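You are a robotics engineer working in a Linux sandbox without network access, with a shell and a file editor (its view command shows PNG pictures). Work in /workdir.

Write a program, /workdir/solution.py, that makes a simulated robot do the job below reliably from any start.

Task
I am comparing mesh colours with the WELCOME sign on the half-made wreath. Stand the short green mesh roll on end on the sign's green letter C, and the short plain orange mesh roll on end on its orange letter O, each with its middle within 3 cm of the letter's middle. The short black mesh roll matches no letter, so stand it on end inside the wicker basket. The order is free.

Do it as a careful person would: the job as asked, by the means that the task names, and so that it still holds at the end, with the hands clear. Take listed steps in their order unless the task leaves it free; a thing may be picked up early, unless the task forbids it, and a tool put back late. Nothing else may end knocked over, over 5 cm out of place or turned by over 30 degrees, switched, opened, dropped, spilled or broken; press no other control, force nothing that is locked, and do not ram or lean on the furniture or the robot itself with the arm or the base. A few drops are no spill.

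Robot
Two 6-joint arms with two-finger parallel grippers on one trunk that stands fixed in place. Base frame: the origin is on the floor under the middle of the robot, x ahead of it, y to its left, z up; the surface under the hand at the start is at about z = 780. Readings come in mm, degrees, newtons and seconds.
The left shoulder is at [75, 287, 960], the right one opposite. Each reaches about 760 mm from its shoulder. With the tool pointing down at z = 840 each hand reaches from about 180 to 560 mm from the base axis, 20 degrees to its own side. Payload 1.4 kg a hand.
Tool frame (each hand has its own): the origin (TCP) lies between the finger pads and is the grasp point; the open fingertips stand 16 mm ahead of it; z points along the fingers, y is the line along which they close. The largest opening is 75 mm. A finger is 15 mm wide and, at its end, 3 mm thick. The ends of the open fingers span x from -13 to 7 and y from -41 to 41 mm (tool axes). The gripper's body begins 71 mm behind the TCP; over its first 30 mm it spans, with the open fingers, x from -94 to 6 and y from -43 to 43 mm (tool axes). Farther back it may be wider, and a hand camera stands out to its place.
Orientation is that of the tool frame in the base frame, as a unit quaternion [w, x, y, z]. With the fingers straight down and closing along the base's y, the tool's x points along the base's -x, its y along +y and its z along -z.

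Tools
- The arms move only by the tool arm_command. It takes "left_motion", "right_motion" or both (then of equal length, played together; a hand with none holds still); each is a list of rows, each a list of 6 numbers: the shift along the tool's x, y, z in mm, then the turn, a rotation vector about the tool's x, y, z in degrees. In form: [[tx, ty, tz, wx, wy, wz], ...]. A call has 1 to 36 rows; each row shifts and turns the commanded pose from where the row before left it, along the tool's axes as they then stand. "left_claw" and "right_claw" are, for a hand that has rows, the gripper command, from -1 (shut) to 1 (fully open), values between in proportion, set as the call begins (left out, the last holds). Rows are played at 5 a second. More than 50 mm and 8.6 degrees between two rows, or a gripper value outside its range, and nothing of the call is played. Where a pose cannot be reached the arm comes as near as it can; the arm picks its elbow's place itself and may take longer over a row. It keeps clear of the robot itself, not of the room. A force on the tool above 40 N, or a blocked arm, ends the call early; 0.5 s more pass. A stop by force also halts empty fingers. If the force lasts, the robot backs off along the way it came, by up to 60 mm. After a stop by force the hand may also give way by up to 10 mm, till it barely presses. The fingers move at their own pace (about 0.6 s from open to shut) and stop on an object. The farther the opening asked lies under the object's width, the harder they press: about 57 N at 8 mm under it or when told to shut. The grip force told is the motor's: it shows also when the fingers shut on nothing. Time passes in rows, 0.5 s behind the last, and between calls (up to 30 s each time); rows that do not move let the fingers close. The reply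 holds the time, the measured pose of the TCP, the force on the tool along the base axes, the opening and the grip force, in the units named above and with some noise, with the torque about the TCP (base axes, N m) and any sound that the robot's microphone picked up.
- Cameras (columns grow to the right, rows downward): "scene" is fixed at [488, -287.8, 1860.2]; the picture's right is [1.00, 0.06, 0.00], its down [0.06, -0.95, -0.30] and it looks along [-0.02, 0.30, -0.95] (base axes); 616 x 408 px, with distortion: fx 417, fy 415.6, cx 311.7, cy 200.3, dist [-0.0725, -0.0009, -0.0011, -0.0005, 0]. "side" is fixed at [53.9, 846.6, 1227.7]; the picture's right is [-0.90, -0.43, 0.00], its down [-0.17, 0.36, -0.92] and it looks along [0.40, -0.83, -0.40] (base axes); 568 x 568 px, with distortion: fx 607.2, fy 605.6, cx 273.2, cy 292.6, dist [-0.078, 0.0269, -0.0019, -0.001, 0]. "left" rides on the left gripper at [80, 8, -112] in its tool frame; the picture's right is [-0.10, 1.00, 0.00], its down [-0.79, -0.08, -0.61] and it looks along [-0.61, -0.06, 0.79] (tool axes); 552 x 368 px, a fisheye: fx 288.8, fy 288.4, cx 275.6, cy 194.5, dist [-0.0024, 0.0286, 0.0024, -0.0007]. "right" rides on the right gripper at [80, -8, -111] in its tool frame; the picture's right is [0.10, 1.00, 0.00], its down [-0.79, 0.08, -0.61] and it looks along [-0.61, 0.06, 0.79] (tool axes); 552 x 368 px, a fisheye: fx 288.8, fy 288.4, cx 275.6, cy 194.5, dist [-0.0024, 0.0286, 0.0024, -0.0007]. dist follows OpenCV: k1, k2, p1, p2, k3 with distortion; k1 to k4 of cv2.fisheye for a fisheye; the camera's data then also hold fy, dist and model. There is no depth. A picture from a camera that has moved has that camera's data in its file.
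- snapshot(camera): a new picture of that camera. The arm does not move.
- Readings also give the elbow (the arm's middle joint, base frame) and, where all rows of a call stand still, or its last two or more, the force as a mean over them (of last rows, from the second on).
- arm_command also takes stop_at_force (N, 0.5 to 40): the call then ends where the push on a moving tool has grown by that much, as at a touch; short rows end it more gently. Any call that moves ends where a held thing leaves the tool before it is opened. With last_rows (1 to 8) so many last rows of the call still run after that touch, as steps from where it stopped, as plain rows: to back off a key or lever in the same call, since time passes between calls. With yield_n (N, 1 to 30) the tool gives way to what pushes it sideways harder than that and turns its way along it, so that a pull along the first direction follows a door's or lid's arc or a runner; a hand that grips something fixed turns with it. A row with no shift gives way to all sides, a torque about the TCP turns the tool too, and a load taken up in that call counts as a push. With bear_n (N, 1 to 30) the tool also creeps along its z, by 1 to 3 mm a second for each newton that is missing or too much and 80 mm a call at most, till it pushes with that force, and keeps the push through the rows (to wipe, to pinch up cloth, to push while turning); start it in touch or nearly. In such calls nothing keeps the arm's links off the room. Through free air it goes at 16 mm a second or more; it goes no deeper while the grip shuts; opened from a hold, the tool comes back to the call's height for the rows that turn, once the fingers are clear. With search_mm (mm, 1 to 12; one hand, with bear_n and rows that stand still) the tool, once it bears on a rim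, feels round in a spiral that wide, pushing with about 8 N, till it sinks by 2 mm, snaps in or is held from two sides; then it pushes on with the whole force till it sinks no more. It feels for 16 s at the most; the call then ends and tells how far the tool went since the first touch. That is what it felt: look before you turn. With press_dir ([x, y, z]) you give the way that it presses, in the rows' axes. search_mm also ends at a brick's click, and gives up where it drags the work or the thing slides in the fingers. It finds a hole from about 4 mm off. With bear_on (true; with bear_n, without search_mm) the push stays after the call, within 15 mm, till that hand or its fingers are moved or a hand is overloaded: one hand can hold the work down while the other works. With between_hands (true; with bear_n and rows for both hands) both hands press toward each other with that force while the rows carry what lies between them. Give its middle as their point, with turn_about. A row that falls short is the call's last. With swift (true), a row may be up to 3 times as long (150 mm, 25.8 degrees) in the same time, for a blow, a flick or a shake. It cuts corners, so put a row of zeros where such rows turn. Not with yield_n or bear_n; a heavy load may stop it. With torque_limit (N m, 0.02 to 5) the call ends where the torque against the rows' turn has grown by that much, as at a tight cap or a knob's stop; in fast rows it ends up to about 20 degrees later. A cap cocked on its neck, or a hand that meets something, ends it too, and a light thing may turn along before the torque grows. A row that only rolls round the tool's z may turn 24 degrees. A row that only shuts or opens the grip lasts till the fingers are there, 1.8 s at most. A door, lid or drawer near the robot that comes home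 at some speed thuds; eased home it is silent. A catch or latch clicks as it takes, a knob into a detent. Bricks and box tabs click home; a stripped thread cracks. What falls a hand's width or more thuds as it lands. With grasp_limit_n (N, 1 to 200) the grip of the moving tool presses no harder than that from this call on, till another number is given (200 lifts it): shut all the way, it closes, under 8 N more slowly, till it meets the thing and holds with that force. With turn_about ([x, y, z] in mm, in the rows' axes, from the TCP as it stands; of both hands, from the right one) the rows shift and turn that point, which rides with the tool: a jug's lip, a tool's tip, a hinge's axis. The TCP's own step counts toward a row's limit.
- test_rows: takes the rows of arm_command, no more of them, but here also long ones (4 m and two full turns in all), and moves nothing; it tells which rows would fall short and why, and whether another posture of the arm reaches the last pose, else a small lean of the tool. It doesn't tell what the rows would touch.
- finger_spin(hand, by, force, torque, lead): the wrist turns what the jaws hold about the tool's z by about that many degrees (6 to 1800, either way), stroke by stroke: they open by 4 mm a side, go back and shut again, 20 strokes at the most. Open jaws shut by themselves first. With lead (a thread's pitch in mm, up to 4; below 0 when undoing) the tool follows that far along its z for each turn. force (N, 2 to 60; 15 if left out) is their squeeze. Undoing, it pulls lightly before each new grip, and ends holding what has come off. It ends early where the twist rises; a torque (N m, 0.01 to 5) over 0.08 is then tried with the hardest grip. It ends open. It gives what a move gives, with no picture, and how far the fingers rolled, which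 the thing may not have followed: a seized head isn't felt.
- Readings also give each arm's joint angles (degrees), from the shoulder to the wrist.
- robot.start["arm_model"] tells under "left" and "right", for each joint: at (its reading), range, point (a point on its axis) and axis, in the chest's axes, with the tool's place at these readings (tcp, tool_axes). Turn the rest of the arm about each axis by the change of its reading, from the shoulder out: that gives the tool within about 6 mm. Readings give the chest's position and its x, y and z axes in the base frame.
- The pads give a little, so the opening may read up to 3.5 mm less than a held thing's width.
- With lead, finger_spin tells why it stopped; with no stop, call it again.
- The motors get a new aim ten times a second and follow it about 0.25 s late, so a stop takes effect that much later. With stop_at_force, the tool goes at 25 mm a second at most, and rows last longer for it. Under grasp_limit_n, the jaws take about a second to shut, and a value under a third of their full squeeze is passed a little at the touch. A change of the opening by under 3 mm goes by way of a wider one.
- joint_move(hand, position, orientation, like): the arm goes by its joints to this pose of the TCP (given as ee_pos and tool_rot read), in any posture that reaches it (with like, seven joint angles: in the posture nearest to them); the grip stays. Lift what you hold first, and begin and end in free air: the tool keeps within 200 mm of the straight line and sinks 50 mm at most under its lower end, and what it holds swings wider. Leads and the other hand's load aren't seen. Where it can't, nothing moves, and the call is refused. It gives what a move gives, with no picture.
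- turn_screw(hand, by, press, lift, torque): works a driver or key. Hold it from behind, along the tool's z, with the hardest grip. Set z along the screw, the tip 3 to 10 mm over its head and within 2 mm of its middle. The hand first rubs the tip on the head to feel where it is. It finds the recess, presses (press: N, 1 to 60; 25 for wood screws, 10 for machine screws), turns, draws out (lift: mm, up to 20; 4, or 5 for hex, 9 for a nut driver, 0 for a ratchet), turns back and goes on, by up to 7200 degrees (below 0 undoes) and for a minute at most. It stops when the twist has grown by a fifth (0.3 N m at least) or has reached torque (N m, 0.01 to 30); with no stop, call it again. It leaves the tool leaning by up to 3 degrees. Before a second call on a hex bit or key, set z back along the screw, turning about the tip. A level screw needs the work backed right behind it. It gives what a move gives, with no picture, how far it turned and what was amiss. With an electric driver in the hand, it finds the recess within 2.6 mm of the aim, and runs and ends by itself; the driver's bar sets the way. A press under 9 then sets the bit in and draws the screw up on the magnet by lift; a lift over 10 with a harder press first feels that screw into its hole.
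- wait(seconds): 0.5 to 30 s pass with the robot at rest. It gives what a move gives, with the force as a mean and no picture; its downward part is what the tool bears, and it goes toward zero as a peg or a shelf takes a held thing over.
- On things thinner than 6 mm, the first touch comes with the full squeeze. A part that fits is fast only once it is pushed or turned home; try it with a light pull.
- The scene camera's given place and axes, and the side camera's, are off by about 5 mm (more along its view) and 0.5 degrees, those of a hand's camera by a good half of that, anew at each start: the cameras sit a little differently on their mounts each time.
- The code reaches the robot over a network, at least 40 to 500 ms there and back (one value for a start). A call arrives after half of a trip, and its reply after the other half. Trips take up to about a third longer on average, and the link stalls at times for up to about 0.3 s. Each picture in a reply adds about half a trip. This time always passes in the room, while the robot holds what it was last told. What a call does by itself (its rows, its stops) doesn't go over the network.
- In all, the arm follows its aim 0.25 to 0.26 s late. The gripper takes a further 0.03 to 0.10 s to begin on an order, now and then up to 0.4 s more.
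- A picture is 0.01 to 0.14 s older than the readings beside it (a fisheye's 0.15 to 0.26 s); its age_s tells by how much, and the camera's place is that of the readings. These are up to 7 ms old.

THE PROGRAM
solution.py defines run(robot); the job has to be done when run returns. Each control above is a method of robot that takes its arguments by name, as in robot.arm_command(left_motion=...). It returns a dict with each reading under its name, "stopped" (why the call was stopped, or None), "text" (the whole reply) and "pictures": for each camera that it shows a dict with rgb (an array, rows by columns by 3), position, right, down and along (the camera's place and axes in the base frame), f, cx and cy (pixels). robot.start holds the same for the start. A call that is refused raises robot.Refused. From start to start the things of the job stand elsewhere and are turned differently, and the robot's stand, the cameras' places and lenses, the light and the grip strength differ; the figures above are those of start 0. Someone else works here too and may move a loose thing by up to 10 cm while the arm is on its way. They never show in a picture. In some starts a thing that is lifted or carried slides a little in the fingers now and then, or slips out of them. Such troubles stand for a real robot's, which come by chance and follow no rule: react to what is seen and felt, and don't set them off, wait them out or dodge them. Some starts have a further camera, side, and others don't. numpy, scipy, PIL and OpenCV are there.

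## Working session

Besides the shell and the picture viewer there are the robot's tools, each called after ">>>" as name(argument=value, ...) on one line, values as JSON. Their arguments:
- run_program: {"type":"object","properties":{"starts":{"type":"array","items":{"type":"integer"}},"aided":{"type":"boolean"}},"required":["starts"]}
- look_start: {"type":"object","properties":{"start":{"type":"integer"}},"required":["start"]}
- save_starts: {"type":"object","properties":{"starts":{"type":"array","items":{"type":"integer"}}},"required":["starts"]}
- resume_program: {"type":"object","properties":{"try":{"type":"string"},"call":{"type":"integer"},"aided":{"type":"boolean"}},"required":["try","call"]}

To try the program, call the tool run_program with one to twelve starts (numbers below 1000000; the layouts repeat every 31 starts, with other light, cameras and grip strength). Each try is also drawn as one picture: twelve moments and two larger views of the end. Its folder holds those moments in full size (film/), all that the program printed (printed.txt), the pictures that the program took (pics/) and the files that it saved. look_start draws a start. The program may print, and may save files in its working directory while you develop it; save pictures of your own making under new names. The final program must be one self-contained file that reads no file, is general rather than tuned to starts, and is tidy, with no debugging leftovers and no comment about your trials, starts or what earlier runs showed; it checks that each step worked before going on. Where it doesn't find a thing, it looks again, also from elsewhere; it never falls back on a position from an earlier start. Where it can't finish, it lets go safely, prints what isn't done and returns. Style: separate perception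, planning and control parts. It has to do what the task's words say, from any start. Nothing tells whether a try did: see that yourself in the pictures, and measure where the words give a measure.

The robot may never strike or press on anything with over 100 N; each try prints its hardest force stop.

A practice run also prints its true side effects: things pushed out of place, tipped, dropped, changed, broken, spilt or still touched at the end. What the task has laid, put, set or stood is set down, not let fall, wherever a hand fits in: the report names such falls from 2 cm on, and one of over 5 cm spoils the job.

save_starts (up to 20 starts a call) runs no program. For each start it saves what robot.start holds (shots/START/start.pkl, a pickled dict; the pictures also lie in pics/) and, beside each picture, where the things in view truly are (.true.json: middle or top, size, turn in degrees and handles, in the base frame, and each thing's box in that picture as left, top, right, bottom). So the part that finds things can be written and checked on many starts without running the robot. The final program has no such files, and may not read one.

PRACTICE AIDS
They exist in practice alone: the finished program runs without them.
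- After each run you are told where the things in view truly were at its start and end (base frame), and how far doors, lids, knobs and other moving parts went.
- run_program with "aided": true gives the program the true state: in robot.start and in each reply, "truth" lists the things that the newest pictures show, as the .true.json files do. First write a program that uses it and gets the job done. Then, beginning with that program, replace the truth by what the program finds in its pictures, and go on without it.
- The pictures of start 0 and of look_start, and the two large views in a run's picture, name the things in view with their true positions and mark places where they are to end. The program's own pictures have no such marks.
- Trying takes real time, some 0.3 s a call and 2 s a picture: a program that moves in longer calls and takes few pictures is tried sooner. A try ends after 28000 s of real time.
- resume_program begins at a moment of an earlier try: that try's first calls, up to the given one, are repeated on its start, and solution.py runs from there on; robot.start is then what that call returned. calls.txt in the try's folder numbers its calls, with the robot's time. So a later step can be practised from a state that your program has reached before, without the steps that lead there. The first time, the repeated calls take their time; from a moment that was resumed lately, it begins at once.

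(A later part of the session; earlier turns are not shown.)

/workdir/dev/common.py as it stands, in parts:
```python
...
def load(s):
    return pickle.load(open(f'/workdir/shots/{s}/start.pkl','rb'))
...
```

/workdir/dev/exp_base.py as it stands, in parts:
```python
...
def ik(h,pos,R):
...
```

>>> run_program(starts=[0,2,19], aided=true)

```text
start 0: the program ran to its end; ended at 141 s after 84 calls; force stops 0; side effects: none; picture: runs/004_start0/film.png
truly, at the start (base frame, mm): narrow black mesh roll middle [447.0, -10.0, 850.0], turned -52.0 degrees; basket top [383.0, 313.0, 788.0], turned 109.0 degrees; narrow green mesh roll middle [390.0, -92.0, 850.0], turned 89.0 degrees; welcome sign middle [763.0, -28.0, 801.0], turned -84.0 degrees; narrow orange mesh roll middle [461.0, -304.0, 850.0], turned 127.0 degrees; sign face top [775.0, -149.0, 803.0], turned -85.0 degrees; narrow white mesh roll middle [385.0, -487.0, 850.0], turned -90.0 degrees; curl basket middle [383.0, 313.0, 825.0], turned 109.0 degrees
truly, at the end (base frame, mm): narrow black mesh roll middle [447.0, -10.0, 850.0], turned -52.0 degrees; basket top [383.0, 313.0, 788.0], turned 109.0 degrees; narrow green mesh roll middle [390.0, -92.0, 850.0], turned 89.0 degrees; welcome sign middle [763.0, -28.0, 801.0], turned -84.0 degrees; narrow orange mesh roll middle [461.0, -304.0, 850.0], turned 127.0 degrees; sign face top [775.0, -149.0, 803.0], turned -85.0 degrees; tied mesh curl middle [776.0, 208.0, 824.0], its own corners [[758.0, 268.0, 803.0], [824.0, 181.0, 826.0], [809.0, 166.0, 824.0], [720.0, 222.0, 812.0]], 82% lying open; tied mesh curl middle [813.0, 217.0, 834.0], its own corners [[816.0, 263.0, 806.0], [829.0, 172.0, 842.0], [825.0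, 171.0, 844.0], [804.0, 260.0, 807.0]], 57% lying open; curl basket middle [383.0, 313.0, 825.0], turned 109.0 degrees; tied mesh curl middle [815.0, 120.0, 871.0], its own corners [[781.0, 108.0, 878.0], [821.0, 159.0, 853.0], [838.0, 146.0, 862.0], [803.0, 95.0, 887.0]], 32% lying open; tied mesh curl middle [800.0, 144.0, 832.0], its own corners [[797.0, 171.0, 834.0], [830.0, 161.0, 832.0], [822.0, 135.0, 828.0], [771.0, 115.0, 819.0]], 100% lying open; tied mesh curl middle [860.0, 159.0, 872.0], its own corners [[889.0, 176.0, 878.0], [878.0, 205.0, 872.0], [840.0, 136.0, 852.0], [855.0, 111.0, 871.0]], 90% lying open; narrow white mesh roll middle [385.0, -487.0, 850.0], turned -90.0 degrees; tied mesh curl middle [859.0, 219.0, 816.0], its own corners [[878.0, 276.0, 801.0], [851.0, 169.0, 824.0], [847.0, 169.0, 826.0], [867.0, 282.0, 782.0]], 57% lying open; tied mesh curl middle [890.0, 184.0, 861.0], its own corners [[912.0, 228.0, 866.0], [882.0, 141.0, 851.0], [873.0, 144.0, 842.0], [895.0, 236.0, 848.0]], 59% lying open; tied mesh curl middle [818.0, 90.0, 840.0], its own corners [[812.0, 48.0, 825.0], [837.0, 129.0, 834.0], [831.0, 128.0, 832.0], [795.0, 54.0, 826.0]], 56% lying open
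 114.9 -17.   97.6   1.2] None []
rand left t 132.5 cmd [ 724.5  368.8 1081.2] err [-1.5 -4.2  6.7] [ 0.4 -0.8 -0.4] F [0.2, 0.0, -0.1] w 75.1 0.1 q [-3.1, 41.6, 0.0, 55.0, 7.5, 100.6, 2.4] ik [ -3.5  42.6   0.   54.1   8.3 100.6   2.8] None []
rand left t 133.8 cmd [ 710.2  367.  1083.7] err [ -0.8  -2.3 -11.9] [-0.1  1.3  0.1] F [7.2, -0.4, 1.6] w 75.1 0.0 q [-3.5, 38.3, 0.0, 62.6, 5.3, 99.1, 2.5] ik [-3.8 37.9  0.  61.6  5.3 98.8  2.3] None []
rand left t 135.2 cmd [ 703.2  356.1 1085.1] err [-0.4  2.5 -9.7] [-0.3  1.   0.2] F [7.8, 0.1, 1.1] w 75.1 0.1 q [-3.2, 35.6, 0.0, 67.1, 2.3, 98.5, 2.4] ik [-2.9 35.2  0.  66.4  2.3 98.6  2.1] None []
rand left t 137.1 cmd [ 656.5  313.7 1084.7] err [ 3.   2.4 -7.1] [-0.1  0.8  0.3] F [5.5, -0.8, 1.0] w 75.1 0.1 q [0.6, 23.8, 0.0, 85.9, -6.3, 98.4, 2.0] ik [ 0.8 22.6  0.  86.6 -6.7 98.3  1.8] None []
rand left t 138.4 cmd [ 655.   311.  1085.4] err [ 3.8  0.4 -8.1] [-0.1  0.8  0. ] F [4.9, 1.2, 0.6] w 75.1 0.1 q [1.1, 23.6, 0.0, 86.2, -6.4, 98.5, 2.0] ik [ 1.2 22.3  0.  86.9 -6.7 98.5  1.9] None []
mid left t 139.9 cmd [ 600.  300. 1080.] err [ 2.8 -0.3 -7.8] [0.1 0.6 0.2] F [3.4, -0.9, 0.3] w 75.1 0.0 q [0.1, 10.8, 0.0, 106.8, -17.1, 90.2, 0.0] ik [ -0.    9.8   0.  106.6 -16.4  90.    0. ] None []
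[900, 300, 900] 24 {'stopped': None, 'text': 'left hand would fall short: row 18, 19, 20, 21, 22, 23, 24 (row 18: the arm is stretched; short by 7.0 mm and 0.0 degrees; no clear posture reaches the last pose from here)', 'left hand would fall short': 'row 18, 19, 20, 21, 22, 23, 24 (row 18: the arm is stretched; short by 7.0 mm and 0.0 degrees; no clear posture reaches the last pose from here)', 'pictures': {}}
[330, 60.0, 890] 28 {'stopped': None, 'text': 'every row is in reach', 'every row is in reach': '', 'pictures': {}}
[300, 0, 890] 31 {'stopped': None, 'text': 'every row is in reach', 'every row is in reach': '', 'pictures': {}}
[250, -30.0, 890] 35 {'stopped': None, 'text': "left hand would fall short: row 31, 32, 33, 34, 35 (row 31: the arm would meet the robot's body; short by 12.0 mm and 1.0 degrees; no clear posture reaches the last pose from here; it does with the tool turned by [-4.0, 3.0, -30.0] degrees about the base axes)", 'left hand would fall short': "row 31, 32, 33, 34, 35 (row 31: the arm would meet the robot's body; short by 12.0 mm and 1.0 degrees; no clear posture reaches the last pose from here; it does with the tool turned by [-4.0, 3.0, -30.0] degrees about the base axes)", 'pictures': {}}

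start 2: the program ran to its end; ended at 137 s after 84 calls; force stops 0; side effects: none; picture: runs/004_start2/film.png
truly, at the start (base frame, mm): narrow black mesh roll middle [444.0, -13.0, 850.0], turned 67.0 degrees; basket top [403.0, 413.0, 788.0], turned 11.0 degrees; narrow green mesh roll middle [313.0, 92.0, 850.0], turned 118.0 degrees; welcome sign middle [763.0, 72.0, 801.0], turned -84.0 degrees; narrow orange mesh roll middle [367.0, -170.0, 850.0], turned -92.0 degrees; sign face top [774.0, -49.0, 803.0], turned -85.0 degrees; narrow white mesh roll middle [385.0, -370.0, 850.0], turned -90.0 degrees; curl basket middle [403.0, 413.0, 825.0], turned 11.0 degrees
truly, at the end (base frame, mm): narrow black mesh roll middle [444.0, -13.0, 850.0], turned 67.0 degrees; basket top [403.0, 413.0, 788.0], turned 11.0 degrees; narrow green mesh roll middle [313.0, 92.0, 850.0], turned 118.0 degrees; welcome sign middle [763.0, 72.0, 801.0], turned -84.0 degrees; narrow orange mesh roll middle [367.0, -170.0, 850.0], turned -92.0 degrees; sign face top [774.0, -49.0, 803.0], turned -85.0 degrees; tied mesh curl middle [777.0, 308.0, 824.0], its own corners [[758.0, 368.0, 803.0], [824.0, 281.0, 826.0], [809.0, 265.0, 824.0], [720.0, 322.0, 812.0]], 82% lying open; tied mesh curl middle [815.0, 220.0, 871.0], its own corners [[781.0, 208.0, 878.0], [821.0, 259.0, 853.0], [839.0, 246.0, 862.0], [803.0, 195.0, 887.0]], 32% lying open; tied mesh curl middle [800.0, 244.0, 832.0], its own corners [[797.0, 271.0, 834.0], [831.0, 261.0, 832.0], [822.0, 235.0, 828.0], [771.0, 215.0, 819.0]], 100% lying open; narrow white mesh roll middle [385.0, -370.0, 850.0], turned -90.0 degrees; tied mesh curl middle [813.0, 317.0, 834.0], its own corners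 [[816.0, 362.0, 806.0], [829.0, 271.0, 842.0], [826.0, 271.0, 844.0], [804.0, 360.0, 807.0]], 57% lying open; tied mesh curl middle [860.0, 258.0, 872.0], its own corners [[889.0, 276.0, 878.0], [878.0, 305.0, 872.0], [840.0, 235.0, 852.0], [855.0, 211.0, 871.0]], 90% lying open; tied mesh curl middle [818.0, 190.0, 840.0], its own corners [[812.0, 147.0, 825.0], [837.0, 228.0, 834.0], [831.0, 228.0, 832.0], [795.0, 154.0, 826.0]], 56% lying open; curl basket middle [403.0, 413.0, 825.0], turned 11.0 degrees; tied mesh curl middle [863.0, 193.0, 858.0], its own corners [[871.0, 153.0, 856.0], [866.0, 233.0, 859.0], [859.0, 233.0, 842.0], [857.0, 153.0, 839.0]], 60% lying open; tied mesh curl middle [890.0, 284.0, 861.0], its own corners [[912.0, 328.0, 866.0], [882.0, 241.0, 851.0], [873.0, 244.0, 842.0], [895.0, 335.0, 848.0]], 59% lying open
 114.9 -17.   97.6   1.2] None []
rand left t 129.2 cmd [ 724.5  368.8 1081.2] err [-0.8 -2.8  6.1] [ 0.2 -1.  -0.8] F [-7.3, -0.5, -1.9] w 74.9 0.1 q [-3.4, 41.6, 0.0, 55.3, 7.1, 99.8, 2.5] ik [ -3.5  42.6   0.   54.1   8.3 100.6   2.8] None []
rand left t 130.4 cmd [ 710.2  367.  1083.7] err [  2.2  -0.9 -12.9] [0.1 1.3 0.1] F [6.9, -0.4, 0.7] w 74.9 0.0 q [-3.6, 39.0, 0.0, 61.6, 5.4, 99.3, 2.3] ik [-3.8 37.9  0.  61.6  5.3 98.8  2.3] None []
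rand left t 131.8 cmd [ 703.2  356.1 1085.1] err [ 1.7  2.3 -9.2] [-0.2  0.8  0.4] F [3.7, 0.2, 0.2] w 74.9 0.0 q [-3.1, 36.1, 0.0, 66.3, 2.4, 98.8, 2.3] ik [-2.9 35.2  0.  66.4  2.3 98.6  2.1] None []
rand left t 133.6 cmd [ 656.5  313.7 1084.7] err [ 1.3  2.  -6.2] [-0.2  0.7  0.4] F [5.6, 0.8, 1.3] w 74.9 0.1 q [0.6, 23.3, 0.0, 86.4, -6.5, 98.4, 2.0] ik [ 0.8 22.6  0.  86.6 -6.7 98.3  1.8] None []
rand left t 134.9 cmd [ 655.   311.  1085.4] err [ 1.5  2.2 -6.5] [-0.2  0.7  0.1] F [5.7, 0.5, 0.8] w 74.9 0.1 q [0.9, 22.9, 0.0, 86.8, -6.5, 98.4, 2.0] ik [ 1.2 22.3  0.  86.9 -6.7 98.5  1.9] None []
mid left t 136.3 cmd [ 600.  300. 1080.] err [ 1.3 -0.4 -2.8] [-0.1  0.4  0.2] F [4.4, -1.5, 1.3] w 74.9 0.1 q [0.1, 10.3, 0.0, 106.3, -16.2, 90.3, 0.2] ik [ -0.    9.8   0.  106.6 -16.4  90.    0. ] None []
[900, 300, 900] 24 {'stopped': None, 'text': 'left hand would fall short: row 18, 19, 20, 21, 22, 23, 24 (row 18: the arm is stretched; short by 7.0 mm and 0.0 degrees; no clear posture reaches the last pose from here)', 'left hand would fall short': 'row 18, 19, 20, 21, 22, 23, 24 (row 18: the arm is stretched; short by 7.0 mm and 0.0 degrees; no clear posture reaches the last pose from here)', 'pictures': {}}
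[330, 60.0, 890] 28 {'stopped': None, 'text': 'every row is in reach', 'every row is in reach': '', 'pictures': {}}
[300, 0, 890] 31 {'stopped': None, 'text': 'every row is in reach', 'every row is in reach': '', 'pictures': {}}
[250, -30.0, 890] 35 {'stopped': None, 'text': "left hand would fall short: row 31, 32, 33, 34, 35 (row 31: the arm would meet the robot's body; short by 12.0 mm and 1.0 degrees; no clear posture reaches the last pose from here; it does with the tool turned by [-4.0, 3.0, -30.0] degrees about the base axes)", 'left hand would fall short': "row 31, 32, 33, 34, 35 (row 31: the arm would meet the robot's body; short by 12.0 mm and 1.0 degrees; no clear posture reaches the last pose from here; it does with the tool turned by [-4.0, 3.0, -30.0] degrees about the base axes)", 'pictures': {}}

start 19: the program ran to its end; ended at 176 s after 84 calls; force stops 0; side effects: none; picture: runs/004_start19/film.png
truly, at the start (base frame, mm): narrow black mesh roll middle [396.0, -173.0, 850.0], turned 80.0 degrees; basket top [362.0, 17.0, 788.0], turned 4.0 degrees; narrow green mesh roll middle [493.0, -402.0, 850.0], turned 75.0 degrees; welcome sign middle [763.0, -228.0, 801.0], turned -84.0 degrees; narrow orange mesh roll middle [347.0, -474.0, 850.0], turned 103.0 degrees; sign face top [775.0, -349.0, 803.0], turned -85.0 degrees; curl basket middle [362.0, 17.0, 825.0], turned 4.0 degrees; flat striped mesh piece middle [612.0, 450.0, 782.0], its own corners [[517.0, 577.0, 787.0], [517.0, 323.0, 790.0], [707.0, 323.0, 790.0], [707.0, 577.0, 787.0]], 100% lying open; narrow white mesh roll middle [385.0, -703.0, 850.0], turned -90.0 degrees
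truly, at the end (base frame, mm): narrow black mesh roll middle [396.0, -173.0, 850.0], turned 80.0 degrees; basket top [362.0, 17.0, 788.0], turned 4.0 degrees; narrow green mesh roll middle [493.0, -402.0, 850.0], turned 75.0 degrees; welcome sign middle [763.0, -228.0, 801.0], turned -84.0 degrees; narrow orange mesh roll middle [347.0, -474.0, 850.0], turned 103.0 degrees; sign face top [775.0, -349.0, 803.0], turned -85.0 degrees; flat striped mesh piece middle [612.0, 450.0, 782.0], its own corners [[517.0, 577.0, 787.0], [517.0, 323.0, 790.0], [707.0, 323.0, 790.0], [707.0, 577.0, 787.0]], 100% lying open; pipe cleaner middle [811.0, 294.0, 784.0]; tied mesh curl middle [808.0, -145.0, 814.0], its own corners [[821.0, -156.0, 810.0], [820.0, -114.0, 813.0], [804.0, -120.0, 812.0], [793.0, -173.0, 810.0]], 100% lying open; tied mesh curl middle [818.0, -110.0, 840.0], its own corners [[812.0, -152.0, 825.0], [837.0, -71.0, 834.0], [831.0, -72.0, 832.0], [795.0, -146.0, 826.0]], 56% lying open; tied mesh curl middle [815.0, -80.0, 871.0], its own corners [[781.0, -92.0, 878.0], [821.0, -41.0, 853.0], [838.0, -54.0, 862.0], [803.0, -105.0, 887.0]], 32% lying open; tied mesh curl middle [863.0, -107.0, 858.0], its own corners [[871.0, -147.0, 856.0], [866.0, -67.0, 859.0], [859.0, -67.0, 842.0], [857.0, -147.0, 839.0]], 60% lying open; tied mesh curl middle [800.0, -56.0, 832.0], its own corners [[797.0, -29.0, 834.0], [830.0, -39.0, 832.0], [822.0, -65.0, 828.0], [771.0, -85.0, 819.0]], 100% lying open; tied mesh curl middle [776.0, 8.0, 824.0], its own corners [[758.0, 68.0, 803.0], [824.0, -19.0, 826.0], [809.0, -34.0, 824.0], [720.0, 22.0, 812.0]], 82% lying open; wreath middle [832.0, -213.0, 793.0], turned -90.0 degrees; loose striped mesh curl middle [884.0,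 446.0, 802.0], its own corners [[891.0, 575.0, 780.0], [900.0, 322.0, 783.0], [871.0, 317.0, 807.0], [862.0, 571.0, 804.0]], 28% lying open
 114.9 -17.   97.6   1.2] None []
rand left t 164.0 cmd [ 724.5  368.8 1081.2] err [-2.3 -2.4  5.7] [ 0.4 -0.7 -0.3] F [-8.4, -0.4, -2.3] w 75.0 0.1 q [-3.3, 41.4, 0.0, 55.4, 7.4, 100.5, 2.4] ik [ -3.5  42.6   0.   54.1   8.3 100.6   2.8] None []
rand left t 165.7 cmd [ 710.2  367.  1083.7] err [  0.3  -1.5 -13.6] [0.  1.5 0. ] F [7.1, 0.5, 0.5] w 75.0 0.1 q [-3.6, 38.7, 0.0, 62.0, 5.6, 99.1, 2.3] ik [-3.8 37.9  0.  61.6  5.3 98.8  2.3] None []
rand left t 167.5 cmd [ 703.2  356.1 1085.1] err [ 1.4  4.  -7.6] [-0.2  0.8  0.5] F [6.8, 0.8, 2.2] w 75.0 0.0 q [-3.2, 36.1, 0.0, 66.0, 2.8, 98.9, 2.3] ik [-2.9 35.2  0.  66.4  2.3 98.6  2.1] None []
rand left t 169.8 cmd [ 656.5  313.7 1084.7] err [-0.4  3.5 -6.6] [-0.2  1.   0.4] F [4.7, 1.2, 1.4] w 75.0 0.0 q [0.5, 23.1, 0.0, 86.5, -6.0, 98.3, 2.0] ik [ 0.8 22.6  0.  86.6 -6.7 98.3  1.8] None []
rand left t 171.4 cmd [ 655.   311.  1085.4] err [ 1.4  1.8 -6.9] [-0.1  1.1  0. ] F [5.3, 1.1, 1.0] w 75.0 0.0 q [0.9, 23.1, 0.0, 86.5, -6.0, 98.3, 2.1] ik [ 1.2 22.3  0.  86.9 -6.7 98.5  1.9] None []
mid left t 173.3 cmd [ 600.  300. 1080.] err [ 0.4 -2.5 -5.4] [-0.1  0.6 -0.1] F [4.9, -0.7, 1.1] w 75.0 0.1 q [0.3, 10.2, 0.0, 106.9, -16.6, 90.1, 0.2] ik [ -0.    9.8   0.  106.6 -16.4  90.    0. ] None []
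[900, 300, 900] 24 {'stopped': None, 'text': 'left hand would fall short: row 18, 19, 20, 21, 22, 23, 24 (row 18: the arm is stretched; short by 7.0 mm and 0.0 degrees; no clear posture reaches the last pose from here)', 'left hand would fall short': 'row 18, 19, 20, 21, 22, 23, 24 (row 18: the arm is stretched; short by 7.0 mm and 0.0 degrees; no clear posture reaches the last pose from here)', 'pictures': {}}
[330, 60.0, 890] 28 {'stopped': None, 'text': 'every row is in reach', 'every row is in reach': '', 'pictures': {}}
[300, 0, 890] 31 {'stopped': None, 'text': 'every row is in reach', 'every row is in reach': '', 'pictures': {}}
[250, -30.0, 890] 35 {'stopped': None, 'text': "left hand would fall short: row 31, 32, 33, 34, 35 (row 31: the arm would meet the robot's body; short by 12.0 mm and 1.0 degrees; no clear posture reaches the last pose from here; it does with the tool turned by [-4.0, 3.0, -30.0] degrees about the base axes)", 'left hand would fall short': "row 31, 32, 33, 34, 35 (row 31: the arm would meet the robot's body; short by 12.0 mm and 1.0 degrees; no clear posture reaches the last pose from here; it does with the tool turned by [-4.0, 3.0, -30.0] degrees about the base axes)", 'pictures': {}}
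```

```bash
cd /workdir/dev; grep -E "^(jm|still|wait|refused)" ../runs/004_start0/printed.txt | cut -c1-130 | head -7; cat > fr.py <<'E'
import pickle,sys
from exp_base import *
np.set_printoptions(precision=2,suppress=True,linewidth=200)
for s in [0,2,19]:
  L=pickle.load(open(f'../runs/004_start{s}/log.pkl','rb'))
  for h in ['right','left']:
    l=[r for r in L if r.get('hand')==h and r['tag'] in('rand','still')]
    c=np.array([ik(h,*r['cmd']) for r in l]);m=np.array([r[h+'_joint angles'] for r in l])
    d=np.diff(m,axis=0);e=(m-c)[1:]
    o=''
    for j in [0,1,3,4,5,6]:
        up=d[:,j]>0.5;dn=d[:,j]<-0.5
        o+=' | %5.2f %5.2f (%.2f)'%(e[up,j].mean(),e[dn,j].mean(),(e[up,j].std()+e[dn,j].std())/2)
    print(s,h[0],o)
E
python3 fr.py
```

```text
jm 1.3 [ 1.1 -1.8  0.2] [-0.2  0.3  0.  -0.4  0.3  0.1 -0.2] None []
still right t 2.6 cmd [ 450. -300. 1100.] err [ 1.1 -1.5  0.2] [-0.2  0.2 -0.1] F [2.0, -0.3, 1.0] w 75.1 0.1 q [-0.1, -20.2, 0.0,
jm 3.5 [-0.1 -1.3 -6.3] [-0.1  0.3  0.   0.7 -0.3  0.2 -0.2] None []
jm 4.7 [-3.6 -1.9 -4.1] [-0.2 -0.4  0.   0.7  0.6 -0.1 -0.2] None []
jm 5.6 [-3.3 -1.7 -3.8] [-0.2 -0.4  0.   0.7  0.5  0.  -0.2] None []
still right t 6.8 cmd [ 600. -300. 1080.] err [-3.3 -1.6 -3.7] [-0.2  0.7 -0.1] F [-4.1, -0.5, -0.9] w 75.1 0.0 q [-0.2, 9.4, 0.0,
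wait [-2.9 -1.6 -3.4]
0 r  | -0.15  0.18 (0.11) | -0.50  0.64 (0.20) | -0.29  0.72 (0.28) | -0.43  0.35 (0.29) | -0.16  0.32 (0.23) | -0.26  0.13 (0.10)
0 l  | -0.08  0.19 (0.11) | -0.43  0.68 (0.23) | -0.17  0.47 (0.43) | -0.38  0.22 (0.40) | -0.27  0.32 (0.24) | -0.30  0.31 (0.13)
2 r  | -0.15  0.28 (0.13) | -0.45  0.77 (0.22) | -0.45  0.65 (0.42) | -0.49  0.38 (0.30) | -0.23  0.42 (0.18) | -0.20  0.24 (0.12)
2 l  | -0.21  0.12 (0.14) | -0.56  0.79 (0.28) | -0.20  0.85 (0.35) | -0.89  0.21 (0.32) | -0.47  0.22 (0.19) | -0.16  0.27 (0.10)
19 r  | -0.22  0.15 (0.15) | -0.64  0.75 (0.15) | -0.32  0.82 (0.28) | -0.63  0.40 (0.33) | -0.31  0.36 (0.25) | -0.26  0.18 (0.11)
19 l  | -0.21  0.21 (0.13) | -0.58  0.69 (0.21) | -0.26  0.65 (0.29) | -0.63  0.31 (0.33) | -0.34  0.21 (0.19) | -0.28  0.18 (0.11)
```

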